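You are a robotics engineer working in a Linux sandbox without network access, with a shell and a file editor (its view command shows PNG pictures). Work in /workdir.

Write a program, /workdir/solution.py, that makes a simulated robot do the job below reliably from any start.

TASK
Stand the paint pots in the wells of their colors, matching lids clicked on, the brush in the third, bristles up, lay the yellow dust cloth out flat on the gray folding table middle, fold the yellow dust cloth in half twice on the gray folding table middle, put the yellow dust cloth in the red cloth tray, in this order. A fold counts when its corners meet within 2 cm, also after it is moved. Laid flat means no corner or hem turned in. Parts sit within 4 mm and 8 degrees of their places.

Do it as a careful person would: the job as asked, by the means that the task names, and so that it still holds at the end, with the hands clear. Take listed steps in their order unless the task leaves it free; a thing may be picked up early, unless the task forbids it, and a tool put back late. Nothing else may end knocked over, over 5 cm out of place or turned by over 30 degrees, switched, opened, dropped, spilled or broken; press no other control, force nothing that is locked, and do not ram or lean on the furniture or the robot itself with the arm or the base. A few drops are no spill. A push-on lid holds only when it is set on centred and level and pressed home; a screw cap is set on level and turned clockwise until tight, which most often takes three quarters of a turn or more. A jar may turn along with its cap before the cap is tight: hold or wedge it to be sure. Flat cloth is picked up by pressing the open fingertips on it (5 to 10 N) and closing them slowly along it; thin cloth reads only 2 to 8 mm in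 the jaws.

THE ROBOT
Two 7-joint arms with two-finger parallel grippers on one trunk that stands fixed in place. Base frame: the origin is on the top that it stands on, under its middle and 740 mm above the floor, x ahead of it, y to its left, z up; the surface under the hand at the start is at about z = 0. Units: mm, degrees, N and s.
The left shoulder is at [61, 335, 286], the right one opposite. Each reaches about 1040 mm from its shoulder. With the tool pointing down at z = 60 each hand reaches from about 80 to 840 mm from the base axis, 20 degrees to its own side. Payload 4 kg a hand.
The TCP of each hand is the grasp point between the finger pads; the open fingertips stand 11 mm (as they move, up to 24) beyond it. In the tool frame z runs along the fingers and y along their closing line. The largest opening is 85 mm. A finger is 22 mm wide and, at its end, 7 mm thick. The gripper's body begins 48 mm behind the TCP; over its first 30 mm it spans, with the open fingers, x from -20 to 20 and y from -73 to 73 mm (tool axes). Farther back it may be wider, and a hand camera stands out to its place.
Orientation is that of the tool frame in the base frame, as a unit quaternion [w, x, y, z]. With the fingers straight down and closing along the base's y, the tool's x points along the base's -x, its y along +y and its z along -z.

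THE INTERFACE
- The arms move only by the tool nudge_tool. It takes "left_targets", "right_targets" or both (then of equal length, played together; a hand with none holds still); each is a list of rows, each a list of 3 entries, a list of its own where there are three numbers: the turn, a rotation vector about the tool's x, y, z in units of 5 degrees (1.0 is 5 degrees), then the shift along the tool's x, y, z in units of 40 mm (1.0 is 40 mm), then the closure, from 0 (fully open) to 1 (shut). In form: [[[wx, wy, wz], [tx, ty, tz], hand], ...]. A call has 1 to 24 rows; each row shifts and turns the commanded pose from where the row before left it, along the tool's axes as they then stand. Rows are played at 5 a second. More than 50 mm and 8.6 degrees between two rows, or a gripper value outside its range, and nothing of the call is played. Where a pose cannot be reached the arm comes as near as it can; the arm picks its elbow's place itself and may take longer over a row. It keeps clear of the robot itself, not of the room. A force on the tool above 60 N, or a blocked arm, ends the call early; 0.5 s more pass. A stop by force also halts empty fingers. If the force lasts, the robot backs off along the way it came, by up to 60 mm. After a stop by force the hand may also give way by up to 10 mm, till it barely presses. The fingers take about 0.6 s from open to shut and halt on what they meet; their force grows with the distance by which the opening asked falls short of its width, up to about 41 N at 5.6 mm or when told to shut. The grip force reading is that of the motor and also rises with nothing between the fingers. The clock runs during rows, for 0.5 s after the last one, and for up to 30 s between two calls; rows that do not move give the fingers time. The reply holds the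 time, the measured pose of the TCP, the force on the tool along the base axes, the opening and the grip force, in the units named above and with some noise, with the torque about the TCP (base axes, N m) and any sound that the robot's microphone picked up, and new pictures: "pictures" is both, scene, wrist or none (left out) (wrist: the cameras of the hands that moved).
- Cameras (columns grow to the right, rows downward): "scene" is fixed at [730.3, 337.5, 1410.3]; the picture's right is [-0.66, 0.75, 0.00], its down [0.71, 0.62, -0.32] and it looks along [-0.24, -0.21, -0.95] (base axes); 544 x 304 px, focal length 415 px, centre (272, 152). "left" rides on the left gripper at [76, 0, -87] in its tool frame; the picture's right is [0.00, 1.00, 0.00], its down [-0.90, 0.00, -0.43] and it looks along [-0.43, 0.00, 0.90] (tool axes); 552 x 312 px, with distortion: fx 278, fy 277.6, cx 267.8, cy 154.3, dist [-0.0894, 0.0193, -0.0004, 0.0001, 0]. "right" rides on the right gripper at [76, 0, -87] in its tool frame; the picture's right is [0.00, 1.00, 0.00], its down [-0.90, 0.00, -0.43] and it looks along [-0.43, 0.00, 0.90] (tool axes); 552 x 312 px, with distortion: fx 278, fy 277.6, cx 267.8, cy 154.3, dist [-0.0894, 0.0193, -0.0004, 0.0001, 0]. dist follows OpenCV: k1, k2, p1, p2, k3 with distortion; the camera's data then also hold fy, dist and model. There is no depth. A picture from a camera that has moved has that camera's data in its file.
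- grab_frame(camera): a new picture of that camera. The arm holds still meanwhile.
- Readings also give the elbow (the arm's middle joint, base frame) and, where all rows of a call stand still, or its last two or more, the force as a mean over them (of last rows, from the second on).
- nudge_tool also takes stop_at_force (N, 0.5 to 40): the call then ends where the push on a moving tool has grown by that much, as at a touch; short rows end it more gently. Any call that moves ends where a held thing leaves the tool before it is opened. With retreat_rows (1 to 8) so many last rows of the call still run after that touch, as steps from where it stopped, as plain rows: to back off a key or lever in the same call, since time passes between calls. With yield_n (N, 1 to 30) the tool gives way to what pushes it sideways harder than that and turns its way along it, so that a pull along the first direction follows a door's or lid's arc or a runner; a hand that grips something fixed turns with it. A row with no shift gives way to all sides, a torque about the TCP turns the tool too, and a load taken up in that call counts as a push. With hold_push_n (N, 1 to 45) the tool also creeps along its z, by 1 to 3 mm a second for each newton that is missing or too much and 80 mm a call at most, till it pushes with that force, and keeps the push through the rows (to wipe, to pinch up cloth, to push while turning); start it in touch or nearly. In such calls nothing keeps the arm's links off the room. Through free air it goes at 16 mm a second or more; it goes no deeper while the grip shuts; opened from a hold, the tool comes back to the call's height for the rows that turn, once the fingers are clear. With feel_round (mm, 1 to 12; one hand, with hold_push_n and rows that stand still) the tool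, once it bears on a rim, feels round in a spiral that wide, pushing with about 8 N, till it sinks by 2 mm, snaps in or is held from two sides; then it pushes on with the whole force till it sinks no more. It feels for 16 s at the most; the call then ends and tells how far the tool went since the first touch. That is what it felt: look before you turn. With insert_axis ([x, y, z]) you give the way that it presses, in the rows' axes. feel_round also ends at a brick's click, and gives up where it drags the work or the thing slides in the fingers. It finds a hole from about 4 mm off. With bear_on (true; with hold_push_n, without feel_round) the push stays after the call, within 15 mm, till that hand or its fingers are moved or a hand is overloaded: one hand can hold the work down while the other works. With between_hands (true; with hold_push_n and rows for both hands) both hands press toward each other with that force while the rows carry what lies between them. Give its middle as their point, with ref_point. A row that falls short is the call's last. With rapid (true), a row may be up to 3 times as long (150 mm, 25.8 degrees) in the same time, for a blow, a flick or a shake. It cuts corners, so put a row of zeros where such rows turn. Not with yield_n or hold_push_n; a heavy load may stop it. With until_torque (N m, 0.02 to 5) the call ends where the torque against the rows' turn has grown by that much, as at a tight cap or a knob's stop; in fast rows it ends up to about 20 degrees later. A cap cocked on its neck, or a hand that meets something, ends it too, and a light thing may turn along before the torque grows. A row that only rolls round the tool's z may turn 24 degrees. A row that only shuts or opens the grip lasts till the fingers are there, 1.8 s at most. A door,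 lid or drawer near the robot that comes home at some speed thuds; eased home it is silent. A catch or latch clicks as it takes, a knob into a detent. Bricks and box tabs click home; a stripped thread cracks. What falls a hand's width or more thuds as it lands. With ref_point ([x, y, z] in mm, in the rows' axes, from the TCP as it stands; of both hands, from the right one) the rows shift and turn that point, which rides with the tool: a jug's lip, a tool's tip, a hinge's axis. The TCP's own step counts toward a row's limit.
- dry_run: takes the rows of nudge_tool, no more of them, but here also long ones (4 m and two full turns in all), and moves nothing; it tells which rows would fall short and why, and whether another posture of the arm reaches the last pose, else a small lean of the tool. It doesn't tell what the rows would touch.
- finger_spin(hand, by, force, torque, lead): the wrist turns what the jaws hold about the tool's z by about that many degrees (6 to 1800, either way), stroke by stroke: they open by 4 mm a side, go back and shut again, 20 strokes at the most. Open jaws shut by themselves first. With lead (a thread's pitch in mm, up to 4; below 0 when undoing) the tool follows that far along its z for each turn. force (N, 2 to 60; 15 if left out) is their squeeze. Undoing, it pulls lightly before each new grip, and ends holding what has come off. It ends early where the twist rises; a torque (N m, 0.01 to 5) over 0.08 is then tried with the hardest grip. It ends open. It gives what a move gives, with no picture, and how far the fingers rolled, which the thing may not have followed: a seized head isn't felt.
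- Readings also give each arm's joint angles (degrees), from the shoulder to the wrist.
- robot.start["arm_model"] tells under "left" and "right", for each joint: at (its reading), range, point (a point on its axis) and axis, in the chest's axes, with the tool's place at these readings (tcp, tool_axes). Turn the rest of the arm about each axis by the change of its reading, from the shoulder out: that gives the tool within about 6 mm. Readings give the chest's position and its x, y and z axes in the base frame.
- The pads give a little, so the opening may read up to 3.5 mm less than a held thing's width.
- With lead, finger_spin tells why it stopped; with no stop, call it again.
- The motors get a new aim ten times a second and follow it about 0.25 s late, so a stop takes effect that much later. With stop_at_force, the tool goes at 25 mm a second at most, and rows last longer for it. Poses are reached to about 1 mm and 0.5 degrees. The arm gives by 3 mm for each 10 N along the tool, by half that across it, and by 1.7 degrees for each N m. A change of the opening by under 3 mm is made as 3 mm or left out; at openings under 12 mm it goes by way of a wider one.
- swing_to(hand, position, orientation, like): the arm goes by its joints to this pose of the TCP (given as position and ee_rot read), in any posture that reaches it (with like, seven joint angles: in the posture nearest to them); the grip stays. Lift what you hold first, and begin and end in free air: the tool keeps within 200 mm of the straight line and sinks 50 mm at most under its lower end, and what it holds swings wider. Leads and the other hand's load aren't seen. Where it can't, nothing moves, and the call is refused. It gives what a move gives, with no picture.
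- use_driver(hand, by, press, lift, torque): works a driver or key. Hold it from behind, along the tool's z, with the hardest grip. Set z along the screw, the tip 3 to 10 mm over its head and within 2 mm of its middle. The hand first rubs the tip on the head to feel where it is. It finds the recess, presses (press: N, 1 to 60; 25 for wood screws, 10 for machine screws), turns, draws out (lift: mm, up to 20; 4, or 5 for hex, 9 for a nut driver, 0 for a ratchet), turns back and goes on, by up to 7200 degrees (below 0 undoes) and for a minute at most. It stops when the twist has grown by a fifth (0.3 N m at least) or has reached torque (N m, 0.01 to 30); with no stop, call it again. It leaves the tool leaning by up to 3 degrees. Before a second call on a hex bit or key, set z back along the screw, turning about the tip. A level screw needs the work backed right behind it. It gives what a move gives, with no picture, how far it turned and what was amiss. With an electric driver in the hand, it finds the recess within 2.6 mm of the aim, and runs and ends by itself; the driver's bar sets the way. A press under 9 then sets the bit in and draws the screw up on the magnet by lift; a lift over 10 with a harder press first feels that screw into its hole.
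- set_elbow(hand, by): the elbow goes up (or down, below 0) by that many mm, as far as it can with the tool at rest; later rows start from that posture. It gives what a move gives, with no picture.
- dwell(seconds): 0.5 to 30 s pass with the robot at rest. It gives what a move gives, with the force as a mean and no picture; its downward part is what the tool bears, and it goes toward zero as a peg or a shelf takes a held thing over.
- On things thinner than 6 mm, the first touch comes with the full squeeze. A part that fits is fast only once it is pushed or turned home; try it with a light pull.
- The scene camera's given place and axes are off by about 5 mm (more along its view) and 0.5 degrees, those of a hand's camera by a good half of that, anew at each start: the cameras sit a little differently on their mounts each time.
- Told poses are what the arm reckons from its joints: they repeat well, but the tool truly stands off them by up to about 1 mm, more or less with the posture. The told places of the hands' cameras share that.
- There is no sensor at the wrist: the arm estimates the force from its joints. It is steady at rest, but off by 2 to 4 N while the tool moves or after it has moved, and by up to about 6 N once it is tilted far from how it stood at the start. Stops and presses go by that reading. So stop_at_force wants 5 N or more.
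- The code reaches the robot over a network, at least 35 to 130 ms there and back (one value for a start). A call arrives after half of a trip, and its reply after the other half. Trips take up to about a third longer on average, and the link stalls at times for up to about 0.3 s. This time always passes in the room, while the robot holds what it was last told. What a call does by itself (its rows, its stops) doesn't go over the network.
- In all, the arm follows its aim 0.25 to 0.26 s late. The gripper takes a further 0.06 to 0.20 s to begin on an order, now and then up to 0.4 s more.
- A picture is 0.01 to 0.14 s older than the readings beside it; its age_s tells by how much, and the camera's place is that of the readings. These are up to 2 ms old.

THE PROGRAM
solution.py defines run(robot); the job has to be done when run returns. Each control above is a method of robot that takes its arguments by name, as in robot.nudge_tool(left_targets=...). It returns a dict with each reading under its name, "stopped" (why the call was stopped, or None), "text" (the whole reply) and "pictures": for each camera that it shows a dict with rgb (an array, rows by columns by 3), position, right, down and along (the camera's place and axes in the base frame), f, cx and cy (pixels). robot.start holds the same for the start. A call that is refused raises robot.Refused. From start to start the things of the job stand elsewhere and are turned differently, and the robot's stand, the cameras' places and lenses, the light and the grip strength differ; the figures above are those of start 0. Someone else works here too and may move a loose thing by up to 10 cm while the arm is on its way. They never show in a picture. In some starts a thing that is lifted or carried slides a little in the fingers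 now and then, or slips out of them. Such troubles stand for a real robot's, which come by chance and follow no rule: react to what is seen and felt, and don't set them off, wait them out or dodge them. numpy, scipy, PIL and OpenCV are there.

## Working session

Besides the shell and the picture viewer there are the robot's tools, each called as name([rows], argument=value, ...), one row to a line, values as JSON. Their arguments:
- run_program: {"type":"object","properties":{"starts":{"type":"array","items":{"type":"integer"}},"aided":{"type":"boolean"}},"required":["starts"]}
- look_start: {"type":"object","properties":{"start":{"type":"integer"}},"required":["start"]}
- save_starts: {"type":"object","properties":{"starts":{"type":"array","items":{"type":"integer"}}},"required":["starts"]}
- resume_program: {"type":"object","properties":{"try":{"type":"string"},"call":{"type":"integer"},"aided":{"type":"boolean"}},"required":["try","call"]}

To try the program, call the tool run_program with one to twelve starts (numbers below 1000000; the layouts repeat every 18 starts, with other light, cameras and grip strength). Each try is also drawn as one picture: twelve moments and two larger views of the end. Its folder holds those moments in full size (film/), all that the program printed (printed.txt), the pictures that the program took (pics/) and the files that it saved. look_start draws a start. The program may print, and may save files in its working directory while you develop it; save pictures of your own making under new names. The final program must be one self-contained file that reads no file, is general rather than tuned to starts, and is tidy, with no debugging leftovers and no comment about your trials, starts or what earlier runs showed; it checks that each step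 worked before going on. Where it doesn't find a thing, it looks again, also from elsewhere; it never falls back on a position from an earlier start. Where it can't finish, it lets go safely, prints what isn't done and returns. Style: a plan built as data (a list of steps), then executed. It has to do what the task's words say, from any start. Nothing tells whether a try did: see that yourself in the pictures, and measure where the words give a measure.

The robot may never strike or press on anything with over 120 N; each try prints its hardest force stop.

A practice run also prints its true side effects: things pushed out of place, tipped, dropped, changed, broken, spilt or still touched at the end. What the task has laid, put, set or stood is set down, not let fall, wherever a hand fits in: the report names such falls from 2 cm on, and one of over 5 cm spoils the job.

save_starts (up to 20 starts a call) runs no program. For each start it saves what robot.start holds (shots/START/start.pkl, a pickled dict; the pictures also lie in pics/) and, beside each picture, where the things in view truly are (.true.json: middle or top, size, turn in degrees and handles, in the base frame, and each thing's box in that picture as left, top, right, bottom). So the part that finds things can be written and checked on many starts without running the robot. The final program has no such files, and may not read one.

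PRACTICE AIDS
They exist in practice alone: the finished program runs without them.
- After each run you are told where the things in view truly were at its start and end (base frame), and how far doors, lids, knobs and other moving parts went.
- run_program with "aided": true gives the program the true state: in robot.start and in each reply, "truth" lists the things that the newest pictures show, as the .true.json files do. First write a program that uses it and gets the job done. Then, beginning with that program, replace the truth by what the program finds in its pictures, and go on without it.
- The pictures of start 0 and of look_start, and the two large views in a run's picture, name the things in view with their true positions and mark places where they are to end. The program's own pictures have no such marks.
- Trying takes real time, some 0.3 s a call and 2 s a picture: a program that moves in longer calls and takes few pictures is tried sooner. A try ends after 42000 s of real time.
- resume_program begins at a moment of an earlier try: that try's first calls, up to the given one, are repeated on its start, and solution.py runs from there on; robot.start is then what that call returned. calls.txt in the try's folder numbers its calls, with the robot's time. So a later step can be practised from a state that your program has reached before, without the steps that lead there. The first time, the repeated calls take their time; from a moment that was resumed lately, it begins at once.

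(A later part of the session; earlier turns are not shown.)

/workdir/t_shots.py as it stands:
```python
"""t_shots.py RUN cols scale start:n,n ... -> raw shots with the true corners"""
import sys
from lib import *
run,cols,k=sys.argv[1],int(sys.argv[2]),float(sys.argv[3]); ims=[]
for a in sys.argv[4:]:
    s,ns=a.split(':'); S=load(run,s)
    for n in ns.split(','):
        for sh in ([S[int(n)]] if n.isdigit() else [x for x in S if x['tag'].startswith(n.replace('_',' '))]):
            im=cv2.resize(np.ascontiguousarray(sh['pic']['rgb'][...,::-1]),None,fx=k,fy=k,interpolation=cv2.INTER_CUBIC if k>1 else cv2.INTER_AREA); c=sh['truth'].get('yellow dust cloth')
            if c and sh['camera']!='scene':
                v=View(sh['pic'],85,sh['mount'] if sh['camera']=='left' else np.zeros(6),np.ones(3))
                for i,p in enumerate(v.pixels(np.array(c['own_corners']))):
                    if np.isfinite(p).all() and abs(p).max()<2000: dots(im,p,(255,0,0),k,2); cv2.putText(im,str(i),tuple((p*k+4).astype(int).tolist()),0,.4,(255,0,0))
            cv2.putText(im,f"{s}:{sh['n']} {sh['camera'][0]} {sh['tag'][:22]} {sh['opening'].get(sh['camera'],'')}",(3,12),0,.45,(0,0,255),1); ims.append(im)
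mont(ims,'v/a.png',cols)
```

```bash
cd /workdir; grep -n -B22 -A16 "EV .* gather" runs/024_start48/log.txt | cut -c1-230 | head -48; echo; grep -n -B12 "EV .* gather" runs/024_start28/log.txt | cut -c1-200 | head -12; grep -n -B12 "EV .* gather" runs/024_start46/log.txt | cut -c1-200 | head -12
```

```text
229-     l 329.1 51.9 142.4 -15.4 -4.0 0.9 85.2 | err 0.1 -0.2 -1.3 -0.1 | F 1.1 -1.5 0.0 | T 0.15 -0.25 0.20 | q 59 26 21 109 -14 51 -16
230-[215.8] go<travel<hover rows 25 real 11  
231-     l 329.4 51.9 143.2 -15.4 -4.0 0.9 85.2 | err 0.4 -0.2 -0.5 -0.1 | F 1.6 0.1 0.0 | T 0.14 -0.22 0.04 | q 58 25 20 109 -13 51 -16
232-     r 199.7 87.7 144.0 164.6 4.3 -0.9 85.2 | err 0.1 0.3 0.3 -0.1 | F -1.0 -0.1 -0.6 | T -0.13 -0.24 0.08 | q 55 32 -28 101 23 53 70
233-[217.0] ELBOW  left [ 58.  25.  20. 109. -13.  51. -16.] -> [ 58.  25.  20. 109. -13.  52. -16.] right [ 55.  32. -28. 101.  23.  53.  70.] -> [ 61.  30. -19. 102.  18.  51.  76.]
234-[219.0] play_out<_outed<hover rows 3 real 3  
235-     r 199.3 87.5 28.5 164.6 4.2 -0.9 85.2 | err -0.3 0.1 0.8 -0.1 | F 0.0 -1.7 0.5 | T -0.38 -0.04 0.06 | q 66 42 -13 108 23 34 70
236-     l 329.0 50.9 27.1 -15.4 -4.0 0.9 85.2 | err 0.0 -1.2 -0.6 -0.1 | F 1.0 -0.1 -1.1 | T 0.03 -0.37 0.25 | q 55 39 15 115 -22 33 -9
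237-[219.9] play_out<_outed<press rows 2 real 3  
238-     r 199.1 87.9 15.3 164.6 4.2 -0.9 85.2 | err -0.5 0.5 0.6 -0.1 | F -1.5 -0.2 1.2 | T -0.08 -0.20 -0.03 | q 66 43 -12 108 24 32 69
239-     l 329.7 51.8 14.6 -15.4 -4.0 0.9 85.2 | err 0.7 -0.3 -0.1 -0.1 | F 1.7 -0.4 -1.1 | T -0.05 -0.35 0.25 | q 54 41 14 115 -22 31 -8
240-[221.3] press<pinch<g rows 4 real 9 {'hold_push_n': 22} 
241-     r 200.7 90.0 12.7 164.7 3.9 -0.9 86.8 | err 1.1 2.6 -2.0 -0.0 | F -2.2 -2.0 18.6 | T 0.17 -0.14 -0.05 | q 66 44 -12 107 24 32 69
242-     l 330.1 49.6 11.3 -15.4 -3.4 0.7 87.6 | err 1.1 -2.5 -3.4 -0.1 | F 1.1 0.2 18.7 | T -0.02 -0.26 0.10 | q 54 41 14 115 -22 30 -8
243-[232.5] slide_jaws<pinch<g rows 5 real 85 {'hold_push_n': 22} 
244-     r 203.6 90.4 -12.3 164.6 3.8 -0.8 88.0 | err 2.5 0.5 -27.6 -0.1 | F -1.5 -0.6 22.0 | T 0.16 -0.05 -0.02 | q 66 47 -11 107 26 28 68
245-     l 328.6 49.3 -13.7 -15.5 -3.4 0.7 88.0 | err -1.2 -0.4 -27.6 -0.1 | F 0.3 1.5 23.3 | T -0.08 -0.03 0.19 | q 53 44 12 115 -24 26 -7
246-[234.5] play_out<_outed<pinch rows 3 real 15  
247-     r 202.9 88.7 9.2 164.7 4.2 -0.8 74.0 | err -1.1 -1.6 0.1 0.1 | F -1.9 0.0 5.9 | T -0.08 -0.27 0.08 | q 66 44 -12 108 25 31 68
248-     l 326.6 51.2 7.4 -15.3 -3.8 1.1 76.8 | err -1.6 1.8 0.1 0.2 | F 2.7 -0.5 8.1 | T -0.01 -0.25 0.09 | q 54 41 13 115 -22 30 -8
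249-SHOT 19 gather CLOTH [[209, 197, 3], [161, -9, 3], [156, -11, 1], [211, 197, 1]] open 0.41 top 32.0
250-SHOT 20 gather CLOTH [[209, 197, 3], [161, -9, 3], [156, -11, 1], [211, 197, 1]] open 0.41 top 32.0
251:EV 234 gather [74.  76.8] rl o85 cost 1 at [268  68] c60 | n20 open 0.41 top 32 z [3,3,1,1] 03:3 12:6
252-[236.4] play_out<_outed<put_back rows 3 real 14  
253-     r 204.4 89.8 -11.8 164.5 3.9 -0.5 88.0 | err 1.4 1.1 7.8 -0.2 | F 0.2 -0.6 21.1 | T 0.00 0.10 -0.07 | q 66 47 -11 108 26 28 67
254-     l 328.2 49.6 -13.4 -15.4 -3.4 0.8 88.0 | err 1.8 -1.6 8.7 -0.1 | F 1.8 0.4 20.9 | T 0.03 -0.12 0.13 | q 53 44 12 115 -23 26 -7
255-[237.3] put_back<g<take_both_layers rows 2 real 8 {'hold_push_n': 6} 
256-     r 203.6 88.9 -9.0 164.5 4.0 -0.7 88.0 | err -1.2 -0.8 9.1 0.0 | F 0.7 -0.3 10.8 | T -0.16 0.08 0.08 | q 66 46 -11 108 26 29 67
257-     l 328.0 49.9 -10.6 -15.4 -3.7 0.8 88.0 | err 0.2 0.2 9.1 -0.0 | F 2.4 -0.6 11.3 | T 0.05 -0.25 0.24 | q 53 44 12 115 -23 27 -7
258-[254.0] slide_jaws<put_back<g rows 6 real 129 {'hold_push_n': 6} 
259-     r 202.7 89.9 -2.9 164.5 4.1 -0.8 88.0 | err -1.1 1.0 17.1 0.0 | F 0.1 -1.4 15.5 | T -0.18 -0.06 0.12 | q 66 46 -12 107 26 30 68
260-     l 328.0 50.3 -3.4 -15.5 -3.5 0.7 88.0 | err 0.2 0.3 18.4 -0.1 | F 0.8 -0.7 14.7 | T 0.13 -0.23 0.27 | q 53 43 12 116 -23 27 -8
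261-[255.0] play_out<_outed<put_back rows 2 real 7  stopped in row 2 (left hand): the held thing left the tool; the commanded pose is now the measured one
262-     r 201.6 86.5 17.8 164.6 3.9 -1.2 86.3 | err -1.4 -3.3 -4.7 0.1 | F -1.1 -0.3 -0.4 | T -0.10 -0.18 0.17 | q 65 43 -13 107 25 33 68
263-     l 327.3 52.0 19.9 -15.4 -3.9 1.0 86.0 | err -0.4 1.6 -2.3 0.1 | F 2.0 -0.8 -0.8 | T 0.15 -0.18 0.27 | q 54 40 14 115 -21 31 -9
264-[256.6] play_out<_outed<put_back rows 1 real 5  
265-     r 202.1 90.1 21.7 164.6 4.0 -0.7 85.2 | err -0.9 0.3 -0.8 0.1 | F -0.8 -1.4 -0.6 | T -0.25 -0.16 0.08 | q 65 43 -14 107 25 33 68
266-     l 328.0 50.6 22.3 -15.4 -3.3 0.9 85.2 | err 0.3 0.2 0.1 0.1 | F 2.6 -1.1 -0.3 | T 0.21 -0.44 0.19 | q 55 39 14 115 -21 31 -9
267-EV left the tool put_back<g<take_both_layers

244-     l 328.9 53.8 13.6 -14.3 -4.0 1.0 85.1 | err -0.6 0.4 -1.1 0.3 | F 1.2 0.5 0.7 | T -0.16 -0.04 -0.08 | q 46 40 2 115 -8 29 -23
245-[218.0] press<pinch<g rows 4 real 10 {'hold_push_n': 14} 
246-     r 199.7 87.7 13.2 165.2 3.4 -1.1 86.0 | err 0.5 0.4 -1.5 -0.2 | F -0.7 -0.8 14.3 | T 0.25 0.03 -0.11 | q 62 44 -17 107 29 33 65
247-     l 329.1 53.0 12.5 -14.1 -3.7 0.8 85.7 | err -0.4 -0.4 -2.2 0.5 | F 1.0 3.0 14.4 | T -0.26 -0.03 -0.07 | q 46 40 2 115 -8 28 -23
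248-[225.0] slide_jaws<pinch<g rows 5 real 68 {'hold_push_n': 14} 
249-     r 199.8 89.0 26.8 165.3 4.0 -0.6 7.3 | err -0.2 1.4 9.7 0.1 | F 0.8 0.6 13.7 | T -0.03 -0.09 0.02 | q 62 43 -18 107 29 35 65
250-     l 329.8 51.5 25.8 -14.3 -3.6 0.7 5.3 | err 1.0 -1.6 9.4 -0.1 | F 0.1 -0.2 14.9 | T 0.12 -0.03 -0.17 | q 46 38 3 114 -7 30 -23
251-[226.7] play_out<_outed<pinch rows 3 real 16  
252-     r 199.6 87.0 47.2 165.2 3.8 -1.0 3.6 | err -0.5 -2.0 -3.5 -0.1 | F -0.8 -0.7 -2.0 | T -0.15 -0.16 0.05 | q 61 40 -20 107 28 38 67
253-     l 329.0 54.1 47.1 -14.4 -4.0 1.0 4.8 | err -0.5 2.5 -2.2 -0.1 | F 1.3 1.6 -0.7 | T -0.26 -0.12 0.12 | q 46 36 3 114 -7 34 -24
254-SHOT 19 gather CLOTH [[204, 182, 2], [165, 2, 3], [161, -6, 1], [209, 185, 1]] open 0.37 top 57.0
255-SHOT 20 gather CLOTH [[204, 182, 2], [165, 2, 3], [161, -6, 1], [209, 185, 1]] open 0.37 top 57.0
232-     r 330.9 53.2 23.0 -14.6 -3.8 1.0 54.0 | err 0.5 -0.7 0.4 0.0 | F 1.5 0.2 1.4 | T 0.18 0.02 0.07 | q 49 45 -5 100 0 37 -67
233-[202.2] press<pinch<g rows 4 real 9 {'hold_push_n': 20} 
234-     l 200.8 88.8 22.2 -195.1 0.1 -0.0 55.7 | err 0.7 1.1 -0.8 -0.2 | F -3.4 0.0 19.3 | T -0.22 -0.23 -0.07 | q 58 32 -2 138 7 10 129
235-     r 331.4 54.5 21.5 -14.7 -3.5 0.7 55.7 | err 1.0 0.6 -1.1 -0.1 | F -1.0 -2.1 20.0 | T -0.30 0.28 0.01 | q 50 45 -5 100 0 37 -68
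236-[209.0] slide_jaws<pinch<g rows 3 real 53 {'hold_push_n': 20} 
237-     l 201.3 87.1 26.6 -195.2 0.3 -0.0 5.3 | err 0.5 -1.7 7.4 -0.1 | F -0.3 -1.2 19.5 | T -0.32 0.01 0.02 | q 58 32 -2 137 7 11 128
238-     r 332.3 56.7 25.9 -14.9 -3.4 1.3 7.2 | err 1.3 2.1 7.6 -0.2 | F -1.3 -0.9 19.1 | T 0.24 0.30 -0.01 | q 49 44 -5 100 0 37 -68
239-[210.2] play_out<_outed<pinch rows 3 real 11  
240-     l 200.4 89.0 47.8 -195.1 0.2 0.3 5.3 | err -0.9 1.9 -0.9 0.1 | F -0.4 1.3 -0.4 | T 0.07 -0.12 0.18 | q 57 28 -4 136 7 16 128
241-     r 330.4 53.3 43.0 -15.1 -3.9 0.9 6.0 | err -1.6 -3.5 -5.2 -0.1 | F -0.3 2.0 -0.6 | T -0.10 0.37 0.06 | q 49 42 -5 99 0 40 -67
242-SHOT 19 gather CLOTH [[209, 201, 2], [160, -17, 3], [155, -19, 1], [213, 205, 1]] open 0.43 top 41.0
243-SHOT 20 gather CLOTH [[209, 201, 2], [160, -17, 3], [155, -19, 1], [213, 205, 1]] open 0.44 top 40.0
```

```bash
cd /workdir && grep -n -A42 "def land" src/x10.py | head -70; grep -n -i -B2 -A25 "landings\|LANDS" src/x11.py | head -60; python3 t_seq.py 024 200 1.7 4 20:20,21,25 35:23 28:23 30:23 46:23 48:21
```

```text
17:def land_flap(b, H, hands, course, flap, kind, w=40):
18-    u = heading(course); ends = [h.aim for h in hands]
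19-    back = dict(v=4.0, b=0.8 * flap + 13, l=0.8 * flap + 13)[kind]; lean = 24.0 * (kind == 'l')
20-    def at(ahead, z, opening, ln=0.0):
21-        out = []
22-        for e in ends:
23-            side = e[4:6] - u * (e[4:6] @ u)
24-            out.append(tip_pose(tip_of(e)[:2] + u * ahead, z + np.linalg.norm(side) * 0.17 + abs(ln) * 0.1, e[3], side + u * ln, opening))
25-        return out
26-    z1 = tip_of(ends[0])[2]
27-    path = Path(*hands).to(*at(0, z1, 0, lean))
28-    b.play_out(path.to(*at(-back, 7, 0, lean), speed=60).to(*at(-back, 5, 0)).wait(1))
29-    T_cloth(b, [h.side for h in hands], 'landed')
30-    b.play(Path(*hands).wait(3), hold_push_n=7)
31-    path = Path(*hands); n = 5; stroke = back + 0.4 * z1 + w / 2
32-    for o in np.linspace(12, w + 4, n):
33-        path.to(*[moved(p, u * stroke / n, 0.6 * (tip_reach(o) - tip_reach(p[6])), o) for p in path.ends()])
34-    b.play(path.wait(2), hold_push_n=7)
35-    b.play_out(Path(*hands).up(30, speed=90).up(70))
36-def experiment(robot):
37-    V = LIST.index(START) if START in LIST else 0
38-    b = Body(robot); sc = Scene(b); sc.survey(); W = ClothWork(sc); H = W.handler; sc.heap = []; W.near = sc.middle + (40, -30)
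39-    depth = (30, 44)[V // 6]; kind = 'vbl'[V % 3]; iron = V % 2
40-    log('RES variant', V, 'depth', depth, kind, 'iron', iron)
41-    def see(h, tag):
42-        robot.tag = tag; s = W.see(h); c = SHOTS[-1]['truth']['yellow dust cloth']; return np.array(c['own_corners']), c, s
43-    def lay(grips, depth, body, kind):
44-        hold = Lay(grips, 243, 330 - depth - 20, depth + 10, 270, body, nearest=230, after=lambda flight: H.ease(W.first_hold(flight.shape).grips)); hold.flap = depth - 20
45-        flight = H.plan(hold)
46-        if not flight: return log('RES no plan')
47-        held = H.pinch(flight, 9); log('RES pinch', held, 'course', flight.course)
48-        if held.min() < 1.5: return H.put_back(flight)
49-        H.glide(flight); land_flap(b, H, list(flight.keys), flight.course, hold.flap, kind); W.near = flight.shape.mean(0)
50-    def flat(C, c): return c['lies_open'] >= 0.96 and min(apart(C[0], C[3]), apart(C[1], C[2])) > 319 and min(apart(C[0], C[1]), apart(C[2], C[3])) > 259
51-    C, c, s = see(430, 'heap')
52-    a, e = (min(s.corners(), key=lambda k: apart(k.xy, C[i])) for i in (2, 3))
53-    if (e.index - a.index) % len(s.outline) > len(s.outline) / 2: a, e = e, a
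54-    W.CORNER = (40, depth, 9)
55-    lay([W.corner_grip(a, 1, 0), W.corner_grip(e, 0, 0)], depth, bearing(e.xy - a.xy) + 90, kind)
56-    for attempt in range(4):
57-        C, c, s = see(470, 'laid'); log('RES laid', round(b.reply['clock']), state(C, c), 'flaws', *s.flaws(CLOTH))
58-        if flat(C, c) and (attempt or V % 4 != 3): break
59-        if attempt == 3:Traceback (most recent call last):
  File "/workdir/t_seq.py", line 7, in <module>
    evs=[(i,int(re.search(r'\| n(\d+)',l).group(1))) for i,l in enumerate(L) if l.startswith('EV') and ' see ' in l and '| n' in l]
                ^^^^^^^^^^^^^^^^^^^^^^^^^^^^^^^
AttributeError: 'NoneType' object has no attribute 'group'
```

```bash
cd /workdir && cat t_seq.py; sed -n '/^def experiment/,$p' src/x11.py | tail -52 | cut -c1-260
```

```text
import sys,re
from lib import *
run=sys.argv[1]; ims=[]
half=int(sys.argv[2]); res=float(sys.argv[3]); cols=int(sys.argv[4])
for a in sys.argv[5:]:
    s,_,ns=a.partition(':'); S=load(run,int(s)); L=open(f'runs/{run}_start{s}/log.txt').read().split('\n')
    evs=[(i,int(re.search(r'\| n(\d+)',l).group(1))) for i,l in enumerate(L) if l.startswith('EV') and ' see ' in l and '| n' in l]
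    for k,(i,n) in enumerate(evs):
        if ns and n not in eval('['+ns+']'): continue
        sh=S[n]; c=sh['truth']['yellow dust cloth']; v=seen(sh); t=Sheet(v,np.array(c['centre'][:2])); t.view=v
        nxt=L[i:evs[k+1][0] if k+1<len(evs) else None]; pin=[l.split('pinch')[1].split('|')[0].strip() for l in nxt if l.startswith('EV') and ' pinch' in l]
        im,to=sheet_img(t,f'{s}:{n} {c["lies_open"]} {" ".join(pin)}',half,res,c['own_corners'])
        for j,l in enumerate(nxt):
            if 'touch_down<pinch' in l and 'hold_push' in l:
                for m in nxt[j+1:j+3]:
                    if m.startswith('     l ') or m.startswith('     r '):
                        p=np.array(m.split('|')[0].split()[1:],float); tp=tip_of(p); ax=axes_of(p)
                        for sg in (-1,1):
                            q=[tp+ax[:,1]*sg*(p[6]/2+d)+ax[:,0]*w for d,w in ((0,-11),(0,11),(7,11),(7,-11))]
                            cv2.polylines(im,[np.array([to(x) for x in q])],True,(255,0,255),1)
        ims.append(im)
mont(ims,'v/a.png',cols)
        H.glide(flight); C, c = T_cloth(b, cams, 'over'); log('RES over', state(C, c)); H.set_down(flight); W.near = flight.shape.mean(0)
    flight = H.plan(W.first_hold(s.quad()))
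    if not flight: return log('RES no plan for fold 1')
    log('RES grip1', H.pinch(flight, 8)); H.glide(flight); H.let_go(flight); W.near = flight.shape.mean(0)
    C, c, s = see(360, 'half'); half = ordered(s.quad(), flight.shape[[3, 0, 1, 2]]); u = heading(flight.course); frame = np.c_[u, across(u)]
    pairs = [sorted(p, key=lambda i: C[i, 2]) for p in ((0, 3), (1, 2))]
    log('RES fold1', state(C, c), 'course', flight.course, 'low-top (ahead,left)', [(p, ((C[p[0], :2] - C[p[1], :2]) @ frame).round().tolist()) for p in pairs])
    top = [p[1] for p in pairs]
    if iron:
        line = unit(half[2] - half[1]); out = unit(half[1] + half[2] - half[0] - half[3]); first = [half[1] + line * 14 - out * 7, half[1] + line * 146 - out * 7]
        found = H.pinches([Grip(xy + line * 55, bearing(out), 0.0, upright=8) for xy in first], 1)
        if found:
            taken = found[0][1]; hands = list(taken); lows = {h: moved(low, -line * 55) for h, (g, low) in taken.items()}
            H.touch_down(lows, 14); base = [h.aim.copy() for h in hands]; path = Path(*hands)
            for k in range(1, 6):
                path.up(16).to(*[moved(p, line * 22 * k, 16) for p in base]).to(*[moved(p, line * 22 * k) for p in base]).wait(3)
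            b.play_out(path.up(30).up(70))
            C, c, s = see(360, 'ironed'); half = ordered(s.quad(), half); log('RES ironed', state(C, c), 'flaws', *s.flaws(HALF))
    W.corners = half; W.SECOND = (((64, 76, 85), (54, 76, 85), (85, 64, 54))[V // 2 % 3], 10)
    flight = W.take_both_layers(); hands = list(flight.keys); cams = [h.side for h in hands]; u = heading(flight.course); frame = np.c_[u, across(u)]
    log('RES grip2', flight.hold.grips[0].opening, [h.opening for h in hands], 'course', flight.course, 'top layer', top)
    b.play_out(Path(*hands).through(flight.part(1, 2), 130).through(flight.part(2, 7), 190).wait(4))
    order = []
    def tell(tag, cams):
        C, c = T_cloth(b, cams, tag); tip = tip_of(hands[0].pose); R = np.c_[(C[:, :2] - tip[:2]) @ frame, C[:, 2]]
        if not order:
            ahead = max(pairs, key=lambda p: R[p, 0].mean()); behind = min(pairs, key=lambda p: R[p, 0].mean()); order.extend([ahead[1], ahead[0], behind[0], behind[1]])
        R = R[order].round().astype(int)
        log('RES', tag, f'n{len(SHOTS) - 1}', 'tipz', round(tip[2]), 'OB IB IT OT ahead', R[:, 0], 'left', R[:, 1], 'z', R[:, 2], 'SPREAD', round(max(np.linalg.norm(p - q) for p in C for q in C)), 'top', c['top_z'], [h.opening for h in hands])
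    tell('hang', cams); D = flight.hold.drop; K = {h: flight.keys[h] for h in hands}
    def key(ahead, z, share):
        return [tip_pose(tip_of(K[h][6])[:2] + u * ahead, z, K[h][6, 3], K[h][6, 4:6] * (1 - share) + K[h][-1, 4:6] * share) for h in hands]
    P = dict(now=[(0, D + 18, 0), (70, D - 22, 0), (D / 2 + 58, D / 2, .4), (D + 14, 32, .9), (D + 36, 18, 1)],
             early=[(0, D + 18, 1), (70, D - 22, 1), (D / 2 + 58, D / 2, 1), (D + 14, 32, 1), (D + 36, 18, 1)],
             comb=[(-20, D + 10, 0), (60, D - 8, .2), (105, D - 32, .5), (D + 20, 40, .9), (D + 46, 18, 1)],
             fast=[(0, D + 8, .5), (40, D - 14, .5), (76, D - 42, .7), (D + 10, 32, .9), (D + 36, 18, 1)],
             arc=[(0, D + 18, 0), (35, D - 12, 0), (D * .7, D * .6, .4), (D - 4, 32, .9), (D + 4, 18, 1)])
    names = ['now'] + [['early', 'comb', 'fast', 'arc'][(V + k) % 4] for k in range(3)]
    for n, name in enumerate(names):
        keys = np.array([key(*row) for row in P[name]]).transpose(1, 0, 2)
        b.play_out(Path(*hands).through(keys[:, :1], 120).wait(3))
        if name == 'now':
            b.play_out(Path(*hands).through(keys[:, 1:2], 150)); tell('touch', cams); b.play_out(Path(*hands).through(keys[:, 2:], 90))
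        elif name == 'fast': b.play_out(Path(*hands).through(keys[:, 1:4], 235).through(keys[:, 4:], 120))
        else: b.play_out(Path(*hands).through(keys[:, 1:3], 150).through(keys[:, 3:], 90))
        tell('land ' + name, cams[:1])
        if n < len(names) - 1:
            b.play_out(Path(*hands).through(np.array([key(D * .6, D * .7, .5), key(0, D + 35, 0)]).transpose(1, 0, 2), 150).wait(3)); tell('rehang', cams[:1])
    H.let_go(flight); tell('released', cams[:1]); W.near = flight.shape.mean(0); C, c, s = see(260, 'quarter'); log('RES quarter', state(C, c), *s.flaws(QUARTER))
def run(robot):
    try: experiment(spied(robot))
    except Exception: log('RES CRASH', traceback.format_exc()); _print('CRASH')
```

```bash
cd /workdir && sed -i "s/if l.startswith('EV') and ' see ' in l and '| n' in l\]/if l.startswith('EV') and ' see ' in l and re.search(r'\\\\| n\\\\d',l)]/; s/'touch_down<pinch'/'press<pinch'/" t_seq.py && grep -h "RES \(hang\|touch\|land\|rehang\|released\|grip2\|ironed\)" runs/019_start*/log.txt | sed 's/OB IB IT OT //; s/RES //' | cut -c1-150 | head -64; python3 t_seq.py 024 190 1.1 4 20:20,21,25 35:23 28:23 30:23 46:23 48:21
```

```text
grip2 85 [4.9, 6.8] course 15.0 top layer [0, 1]
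hang n19 tipz 111 ahead [  9   5 -11 -29] left [12 12 13  4] z [11  4  5 12] SPREAD 39 top 142.0 [4.3, 6.8]
touch n21 tipz 70 ahead [-44 -60 -66 -69] left [17 13 16 12] z [1 1 1 1] SPREAD 25 top 102.0 [4.3, 6.8]
land now n22 tipz 18 ahead [ -86 -100 -103 -103] left [18 15 17 11] z [1 3 6 7] SPREAD 20 top 43.0 [4.3, 6.5]
rehang n23 tipz 128 ahead [  6   3 -20 -20] left [15 17 10  9] z [28 23 23 29] SPREAD 27 top 159.0 [4.3, 6.5]
land early n24 tipz 19 ahead [ -87  -96 -103  -97] left [18 18 17 18] z [1 3 7 7] SPREAD 17 top 44.0 [4.3, 6.5]
rehang n25 tipz 128 ahead [  6   1 -17 -18] left [14 17 10  9] z [28 23 21 27] SPREAD 24 top 159.0 [4.3, 6.5]
land comb n26 tipz 18 ahead [ -86  -97 -104 -101] left [17 17 14 12] z [1 3 6 7] SPREAD 19 top 44.0 [4.3, 5.9]
rehang n27 tipz 128 ahead [  4   0 -19 -20] left [14 16  8  9] z [28 23 18 28] SPREAD 25 top 159.0 [4.1, 5.9]
land fast n28 tipz 19 ahead [ -87  -97 -105 -102] left [17 18 15 11] z [1 3 6 8] SPREAD 19 top 44.0 [4.1, 5.9]
released n29 tipz 119 ahead [-130 -141 -153 -146] left [17 18 11 12] z [ 1  3  8 11] SPREAD 25 top 25.0 [35.9, 35.9]
grip2 64 [3.5, 4.3] course -75.0 top layer [3, 2]
hang n14 tipz 121 ahead [  2   7 -30 -27] left [ 25  12 -15  16] z [12  2  1 19] SPREAD 53 top 138.0 [3.2, 4.1]
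touch n16 tipz 80 ahead [ -40  -60 -101  -49] left [ 25  13 -10  28] z [2 1 3 1] SPREAD 70 top 98.0 [3.2, 4.1]
land now n17 tipz 17 ahead [-104 -122 -158 -104] left [ 25  11 -10  21] z [1 1 2 3] SPREAD 64 top 32.0 [3.2, 4.1]
rehang n18 tipz 137 ahead [  2   0 -38 -26] left [ 24  -4 -27  20] z [27  1  2 36] SPREAD 70 top 155.0 [3.2, 4.1]
land comb n19 tipz 17 ahead [-103 -146 -177 -103] left [ 25 -10 -42  21] z [1 1 1 3] SPREAD 100 top 33.0 [3.2, 4.1]
rehang n20 tipz 137 ahead [  2  -7 -44 -26] left [ 23 -13 -37  22] z [27  1  1 37] SPREAD 80 top 155.0 [3.2, 4.1]
land fast n21 tipz 16 ahead [-102 -150 -180  -97] left [ 24 -22 -55  31] z [1 1 1 1] SPREAD 120 top 32.0 [3.2, 4.1]
rehang n22 tipz 138 ahead [ -6 -18 -53 -22] left [ 22 -24 -53  21] z [28  1  1 38] SPREAD 93 top 154.0 [3.2, 4.1]
land arc n23 tipz 19 ahead [ -73 -128 -161 -101] left [ 26 -25 -57  22] z [1 1 1 1] SPREAD 121 top 36.0 [3.2, 4.1]
released n24 tipz 120 ahead [-113 -169 -202 -139] left [ 26 -26 -58  24] z [1 1 1 1] SPREAD 122 top 38.0 [36.0, 36.0]
ironed n13 open 0.52 top 6 z [2, 3, 1, 1] 03:4 12:5 01:270 23:278 flaws [4.3 1.7 6.  0.5] 5.588452615456828
grip2 54 [6.7, 6.0] course -75.0 top layer [0, 1]
hang n15 tipz 125 ahead [ 10  -6 -15 -17] left [ -9 -10  -9 -15] z [7 1 1 9] SPREAD 28 top 144.0 [6.7, 6.0]
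touch n17 tipz 86 ahead [-52 -73 -79 -76] left [ -9  -9  -9 -15] z [1 1 2 3] SPREAD 27 top 104.0 [6.7, 6.0]
land now n18 tipz 17 ahead [-109 -124 -126 -119] left [ -8  -9  -9 -14] z [1 2 4 4] SPREAD 17 top 32.0 [6.5, 3.1]
rehang n19 tipz 143 ahead [11  3 -6 -9] left [ -9 -10  -8 -14] z [24 14 14 24] SPREAD 21 top 161.0 [6.0, 3.1]
land comb n20 tipz 18 ahead [-108 -123 -127 -120] left [ -9 -10  -7 -12] z [1 2 3 5] SPREAD 18 top 32.0 [6.0, 3.1]
rehang n21 tipz 143 ahead [16 10  3  0] left [ -9 -11  -9 -14] z [25 14 14 24] SPREAD 17 top 162.0 [5.5, 3.1]
land fast n22 tipz 18 ahead [-105 -124 -127 -119] left [-10 -11  -8 -14] z [1 1 1 5] SPREAD 22 top 32.0 [5.5, 3.1]
rehang n23 tipz 143 ahead [ 10  -1  -6 -10] left [-10 -12 -11 -15] z [25 14 14 24] SPREAD 21 top 160.0 [4.1, 3.1]
land arc n24 tipz 18 ahead [ -96 -118 -120 -119] left [-10 -12 -10 -14] z [1 1 1 2] SPREAD 25 top 32.0 [4.1, 3.1]
released n25 tipz 119 ahead [-137 -159 -162 -158] left [-10 -12  -9 -13] z [1 1 1 3] SPREAD 25 top 20.0 [36.5, 35.5]
grip2 85 [6.4, 5.2] course 60.0 top layer [3, 1]
hang n15 tipz 109 ahead [  1   9 -15 -19] left [13 -5 13 13] z [ 1  1  1 25] SPREAD 41 top 141.0 [6.4, 5.2]
touch n17 tipz 68 ahead [-63 -53 -67 -49] left [12 -4 17 16] z [1 1 2 4] SPREAD 25 top 101.0 [6.4, 5.2]
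land now n18 tipz 18 ahead [-104 -102 -104  -83] left [12  1 17 17] z [2 1 4 6] SPREAD 25 top 45.0 [6.4, 3.6]
rehang n19 tipz 128 ahead [ 7  8 -3 -6] left [12 -6 14 15] z [18  8 18 43] SPREAD 43 top 160.0 [6.0, 3.6]
land fast n20 tipz 18 ahead [-104 -105 -107  -83] left [10 -8 15 16] z [1 1 2 5] SPREAD 33 top 45.0 [6.0, 3.6]
rehang n21 tipz 127 ahead [ 9  8 -6 -7] left [11 -6 13 15] z [17  7 17 43] SPREAD 44 top 160.0 [4.8, 3.6]
land arc n22 tipz 18 ahead [ -99  -98 -102  -84] left [10 -8 12 15] z [1 1 2 5] SPREAD 28 top 46.0 [4.8, 3.6]
rehang n23 tipz 127 ahead [  8   7 -10 -11] left [13 -3 14 14] z [17  7 17 43] SPREAD 44 top 160.0 [4.4, 3.6]
land early n24 tipz 19 ahead [-103 -101 -106  -81] left [13  4 15 18] z [3 1 4 6] SPREAD 26 top 47.0 [4.4, 3.6]
released n25 tipz 122 ahead [-146 -144 -149 -124] left [13  4 15 18] z [3 1 4 6] SPREAD 25 top 25.0 [36.4, 36.4]
grip2 64 [3.2, 4.9] course 60.0 top layer [0, 1]
hang n14 tipz 120 ahead [ 40  35 -20 -22] left [24 23 12 11] z [26 25  1  4] SPREAD 67 top 139.0 [3.2, 4.9]
touch n16 tipz 80 ahead [-12 -17 -77 -83] left [32 19 17 11] z [1 1 1 1] SPREAD 74 top 100.0 [3.2, 4.9]
land now n17 tipz 18 ahead [ -76  -81 -123 -119] left [34 31 17 12] z [1 1 1 3] SPREAD 50 top 43.0 [3.2, 4.9]
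rehang n18 tipz 137 ahead [32 29 -7 -7] left [29 24 11 10] z [43 39  9 18] SPREAD 55 top 155.0 [2.9, 4.3]
land fast n19 tipz 18 ahead [ -87  -91 -128 -120] left [33 31 13 11] z [1 1 1 4] SPREAD 46 top 43.0 [2.9, 4.3]
rehang n20 tipz 137 ahead [  1  31 -17 -18] left [ 20 -13 -36   7] z [33  1  1 17] SPREAD 66 top 155.0 [2.9, 4.3]
land arc n21 tipz 18 ahead [ -98  -77 -124 -120] left [ 12 -18 -44   2] z [1 1 1 1] SPREAD 62 top 44.0 [2.9, 4.3]
rehang n22 tipz 137 ahead [  6  32 -18 -16] left [ 22 -28 -53   7] z [35  1  1 18] SPREAD 86 top 154.0 [2.9, 4.3]
land early n23 tipz 18 ahead [ -92 -104 -157 -118] left [ 27 -31 -73   7] z [2 1 1 1] SPREAD 120 top 44.0 [2.9, 4.3]
released n24 tipz 120 ahead [-134 -145 -199 -160] left [ 28 -30 -70   8] z [3 1 1 1] SPREAD 119 top 40.0 [35.7, 36.5]
ironed n14 open 0.52 top 8 z [2, 3, 1, 1] 03:5 12:3 01:269 23:276 flaws [3.5 1.6 7.5 0.9] 4.004703120350084
grip2 85 [6.9, 6.9] course 60.0 top layer [0, 1]
hang n16 tipz 110 ahead [ 12   8  -2 -11] left [15 13 13  8] z [9 3 3 7] SPREAD 24 top 143.0 [6.9, 6.9]
touch n18 tipz 70 ahead [-50 -63 -68 -70] left [15 12 14 10] z [1 1 2 3] SPREAD 21 top 102.0 [6.9, 6.9]
land now n19 tipz 18 ahead [ -91 -102 -103 -101] left [17 14 15 10] z [2 1 3 5] SPREAD 12 top 45.0 [6.3, 6.3]
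rehang n20 tipz 127 ahead [  8   6  -2 -12] left [15 14 13  7] z [24 19 18 24] SPREAD 21 top 159.0 [6.0, 6.0]
land arc n21 tipz 18 ahead [ -83  -96 -101 -103] left [15 12 13  6] z [1 1 2 5] SPREAD 21 top 45.0 [6.0, 6.0]
rehang n22 tipz 127 ahead [  3   0  -9 -14] left [15 13 12  8] z [24 18 18 24] SPREAD 18 top 160.0 [6.0, 6.0]
```

View /workdir/v/a.png

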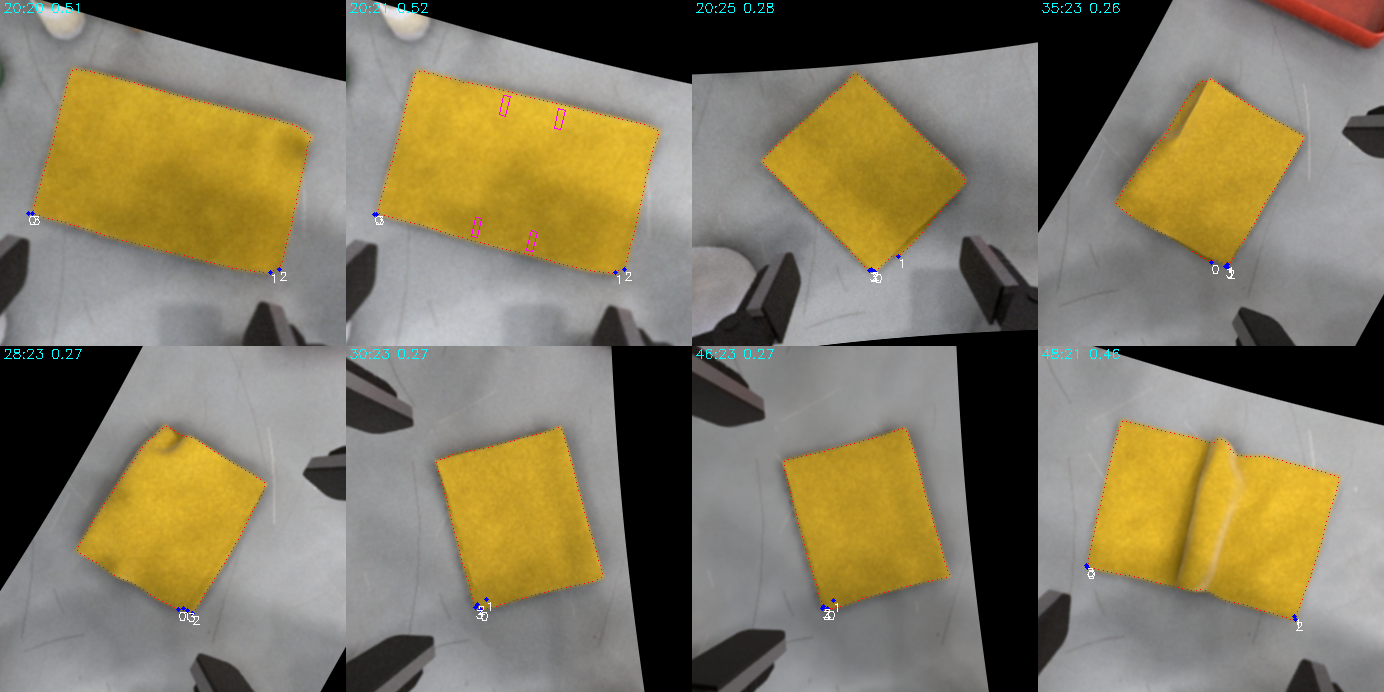

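```bash
cd /workdir && cat lib.py | head -60; cat src/c_sight.py | sed -n 1,110p; python3 t_shots.py 024 4 0.62 46:19,20 35:19,20 20:22,23 30:19,20; cp v/a.png v/b.png; python3 t_shots.py 020 4 0.62 44:56,57 53:61,62; python3 -c "
from PIL import Image
a,b=Image.open('v/b.png'),Image.open('v/a.png'); c=Image.new('RGB',(a.width,a.height+b.height)); c.paste(a,(0,0)); c.paste(b,(0,a.height)); c.save('v/a.png')"
```

```text
import glob,pickle,numpy as np,cv2
from mont import mont
exec(''.join(open(f).read() for f in sorted(glob.glob('/workdir/src/[a-z]_*.py'))))
np.set_printoptions(precision=2,suppress=True,linewidth=200)
STARTS=(12,28,48,46,84,64,120,138,156,174,192,210)
def shots(run,s): return pickle.load(open(f'/workdir/runs/{run}_start{s}/shots.pkl','rb'))
def gray_of(S):
    sh=S[0]; v=View(sh['pic'],85,np.zeros(6),np.ones(3)); g,_,ok=v.plan(0,(500,340),140,5); return np.median(sample(v.rgb,v.pixels(np.dstack([g,0*g[...,0]])))[ok],0)
def view_of(sh,gray,mount=np.zeros(6)): return View(sh['pic'],sh['opening'][sh['camera']],mount,gray)
def canvas(v,k=2,gain=110): return cv2.resize(np.clip(v.light[...,::-1]*gain,0,255).astype('u1'),None,fx=k,fy=k,interpolation=cv2.INTER_CUBIC)
def dots(im,px,col=(255,0,0),k=2,r=1):
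    for p in np.reshape(px,(-1,2)): cv2.circle(im,tuple(np.round(((p+.5)*k-.5)*16).astype(int).tolist()),r*16,col,-1,cv2.LINE_AA,4)
def all_parts(): return [Pot('green paint pot','green'),Pot('cream paint pot','cream'),Lid('green pot lid','green'),Lid('cream pot lid','cream'),Brush('stubby touch-up brush','handle')]
def layout(n):
    import json; T={}
    for f in glob.glob(f'/workdir/shots/{n%18}/**/*.true.json',recursive=True):
        d=json.load(open(f)); d=d if isinstance(d,list) else d.get('things',d)
        for t in d: T[t['name']]=t
    return T
def sheet_img(sh,label='',half=230,res=1.15,C=None,extra=None):
    c=sh.centre; g=np.arange(-half,half,res); X,Y=np.meshgrid(c[0]-g,c[1]-g,indexing='ij'); v=sh.view
    im=np.clip(sample(v.light,v.pixels(np.dstack([X,Y,0*X+2])))[...,::-1]*140,0,255).astype('u1').copy()
    to=lambda p:(int(round((c[1]-p[1]+half)/res)),int(round((c[0]-p[0]+half)/res)))
    for p in sh.outline[::5]: cv2.circle(im,to(p),0,(0,0,255),-1)
    for k,p in enumerate(C if C is not None else []): cv2.circle(im,to(p),2,(255,0,0),-1); cv2.putText(im,str(k),to(np.array(p[:2])+(-12,0)),0,.4,(255,255,255))
    cv2.putText(im,label,(3,12),0,.45,(255,255,0),1)
    return im,to
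def load(run,s):
    out=[]
    with open(f'/workdir/runs/{run}_start{s}/shots.pk','rb') as f:
        while True:
            try: out.append(pickle.load(f))
            except EOFError: break
    for sh in out:
        if sh['gray'] is None and len(out)>1: sh['gray']=out[1]['gray']
    return out
def seen(sh): return View(sh['pic'],sh['opening'][sh['camera']],sh['mount'],sh['gray'])
def starts_of(run): return sorted(int(d.split('start')[1]) for d in glob.glob(f'/workdir/runs/{run}_start*') if d.split('start')[1].isdigit())


# ---------------------------------------------------------------- pictures
# A colour is three logarithms, taken against the table's own gray: brightness, red over green, blue over green.

PALETTE = {name: (np.array(mean), np.array(spread)) for name, (mean, spread) in {
    "table": ((-0.05, 0.0, 0.0), (0.4, 0.04, 0.04)),
    "white": ((0.2, 0.02, -0.02), (0.4, 0.06, 0.06)),
    "green": ((-0.35, -0.26, -0.22), (0.5, 0.09, 0.1)),
    "cream": ((0.25, 0.08, -0.15), (0.4, 0.05, 0.06)),
    "wood": ((-0.68, 0.31, -0.21), (0.35, 0.1, 0.09)),
    "handle": ((-0.15, 0.26, -0.48), (0.4, 0.09, 0.15)),
    "bristles": ((-0.85, 0.18, -0.18), (0.4, 0.07, 0.08)),
    "red": ((-0.6, 0.98, -0.25), (0.6, 0.28, 0.2)),
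    "yellow": ((-0.4, 0.24, -1.3), (1.0, 0.12, 0.38))}.items()}


def likeness(colours, name):
    mean, spread = PALETTE[name]
    return np.exp(-0.25 * ((((colours - mean) / spread) ** 2).sum(-1)) ** 1.5 / 2)


def sample(image, pixels):
    """The picture's values at these columns and rows."""
    count = pixels.size // 2
    table = np.resize(np.float32(pixels), (count // 256 + 1, 256, 2))
    values = cv2.remap(image, table, None, cv2.INTER_LINEAR, borderMode=cv2.BORDER_CONSTANT)
    return values.reshape((-1,) + image.shape[2:])[:count].reshape(pixels.shape[:-1] + image.shape[2:])


class View:
    """A picture of a hand's camera. The mount is how the camera is truly turned (degrees) and shifted."""

    def __init__(self, picture, opening, mount, gray):
        self.told_place = np.array(picture["position"], float)
        self.told_axes = Rotation.from_matrix(np.array([picture[axis] for axis in ("right", "down", "along")]).T).as_matrix()
        self.focal = np.array([picture["f"], picture.get("fy", picture["f"])])
        self.centre = np.array([picture["cx"], picture["cy"]])
        self.dist = np.array(picture.get("dist", np.zeros(5)), float)
        self.rgb = cv2.GaussianBlur(picture["rgb"].astype(np.float32), (0, 0), 0.7)
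        self.mount(mount)
        self.balance(gray)
        self.clear = self.past_fingers(opening)

    def mount(self, mount):
        self.axes = self.told_axes @ Rotation.from_rotvec(mount[:3], degrees=True).as_matrix()
        self.place = self.told_place + self.told_axes @ mount[3:]

    def balance(self, gray):
        self.light = self.rgb / np.float32(gray)
        logs = np.log(self.light + 0.02)
        self.colours = np.dstack([logs[..., 1], logs[..., 0] - logs[..., 1], logs[..., 2] - logs[..., 1]])

    def past_fingers(self, opening):
        """1 where neither the picture's border nor the camera's own hand is in the way."""
        clear = np.zeros(self.rgb.shape[:2], np.uint8)
        clear[2:-2, 2:-2] = 1
        tip, half = tip_reach(opening), opening / 2
        c, s = heading(CAMERA_TILT)
        boxes = (((14, half - 2.5, half + 11, tip + 3), (14, half - 2.5, half + 11, tip - 40)),
                 ((15, half + 4, half + 17, tip - 9), (17, half + 2, half + 22, tip - 42)),
                 ((19, half + 1, half + 23, tip - 42), (23, 0, half / 2 + 50, -70)))
        for side, box in itertools.product((-1, 1), boxes):
            points = np.array([(sign * x, side * y, z) for x, *ys, z in box for y in ys for sign in (-1, 1)])
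            local = (points - CAMERA_PLACE) @ np.array([[0, 1, 0], [-c, 0, -s], [-s, 0, c]]).T
            cv2.fillConvexPoly(clear, cv2.convexHull(self.lens(local, 3.0).round().astype(np.int32)), 0)
        return clear.astype(np.float32)

    def lens(self, local, widest=1.7):
        k1, k2, p1, p2, k3 = self.dist
        flat = local[..., :2] / np.maximum(local[..., 2:], 1.0)
        x, y = flat[..., 0], flat[..., 1]
        r2 = np.minimum(x * x + y * y, widest)
        gain = 1 + r2 * (k1 + r2 * (k2 + r2 * k3))
        bent = np.stack([x * gain + 2 * p1 * x * y + p2 * (r2 + 2 * x * x),
                         y * gain + 2 * p2 * x * y + p1 * (r2 + 2 * y * y)], -1)
        return np.clip(bent * self.focal + self.centre, -3000, 3000)

    def pixels(self, points):
        return self.lens((points - self.place) @ self.axes)

    def at(self, points):
        """The colours at these places, and whether they are in sight."""
        pixels = self.pixels(points)
        return sample(self.colours, pixels), sample(self.clear, pixels) > 0.99

    def plan(self, z, centre, reach, step):
        """The picture laid onto a level plane: the grid's places, their colours, and whether they are in sight."""
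        line = np.arange(-reach, reach + step / 2, step)
        grid = np.stack(np.meshgrid(centre[0] + line, centre[1] + line, [z], indexing="ij"), -1)[:, :, 0]
        return grid[..., :2], *self.at(grid)

    def edges(self, points, inward, names, reach):
        """Looks for edges across an outline. Gives each point's pixel, the way across, and the edge strengths along it.

        An edge counts as far as the colour that is named lies on its inward side."""
        pixels = self.pixels(points)
        normals = self.pixels(points + inward[:, 0]) - pixels
        tangents = self.pixels(points + inward[:, 1]) - pixels
        tangents /= np.maximum(np.linalg.norm(tangents, axis=1, keepdims=True), 1e-9)
        square = tangents[:, ::-1] * [-1, 1]
        normals = square * np.sign((square * normals).sum(1, keepdims=True))
        line = pixels[:, None] + normals[:, None] * np.arange(-reach - 1, reach + 3.1, 0.5)[:, None]
        light = sum(sample(self.light, line + tangents[:, None] * aside) for aside in (-1.5, 0, 1.5)) / 3
        step = light[:, 4:-4] - light[:, :-8]
        shade = step.mean(-1, keepdims=True)
        strength = np.sqrt(shade[..., 0] ** 2 + 4 * ((step - shade) ** 2).sum(-1))
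        inside, clear = sample(self.colours, line[:, 7:-1]), sample(self.clear, line)
        for name in set(names) - {None}:
            named = np.array([other == name for other in names])
```

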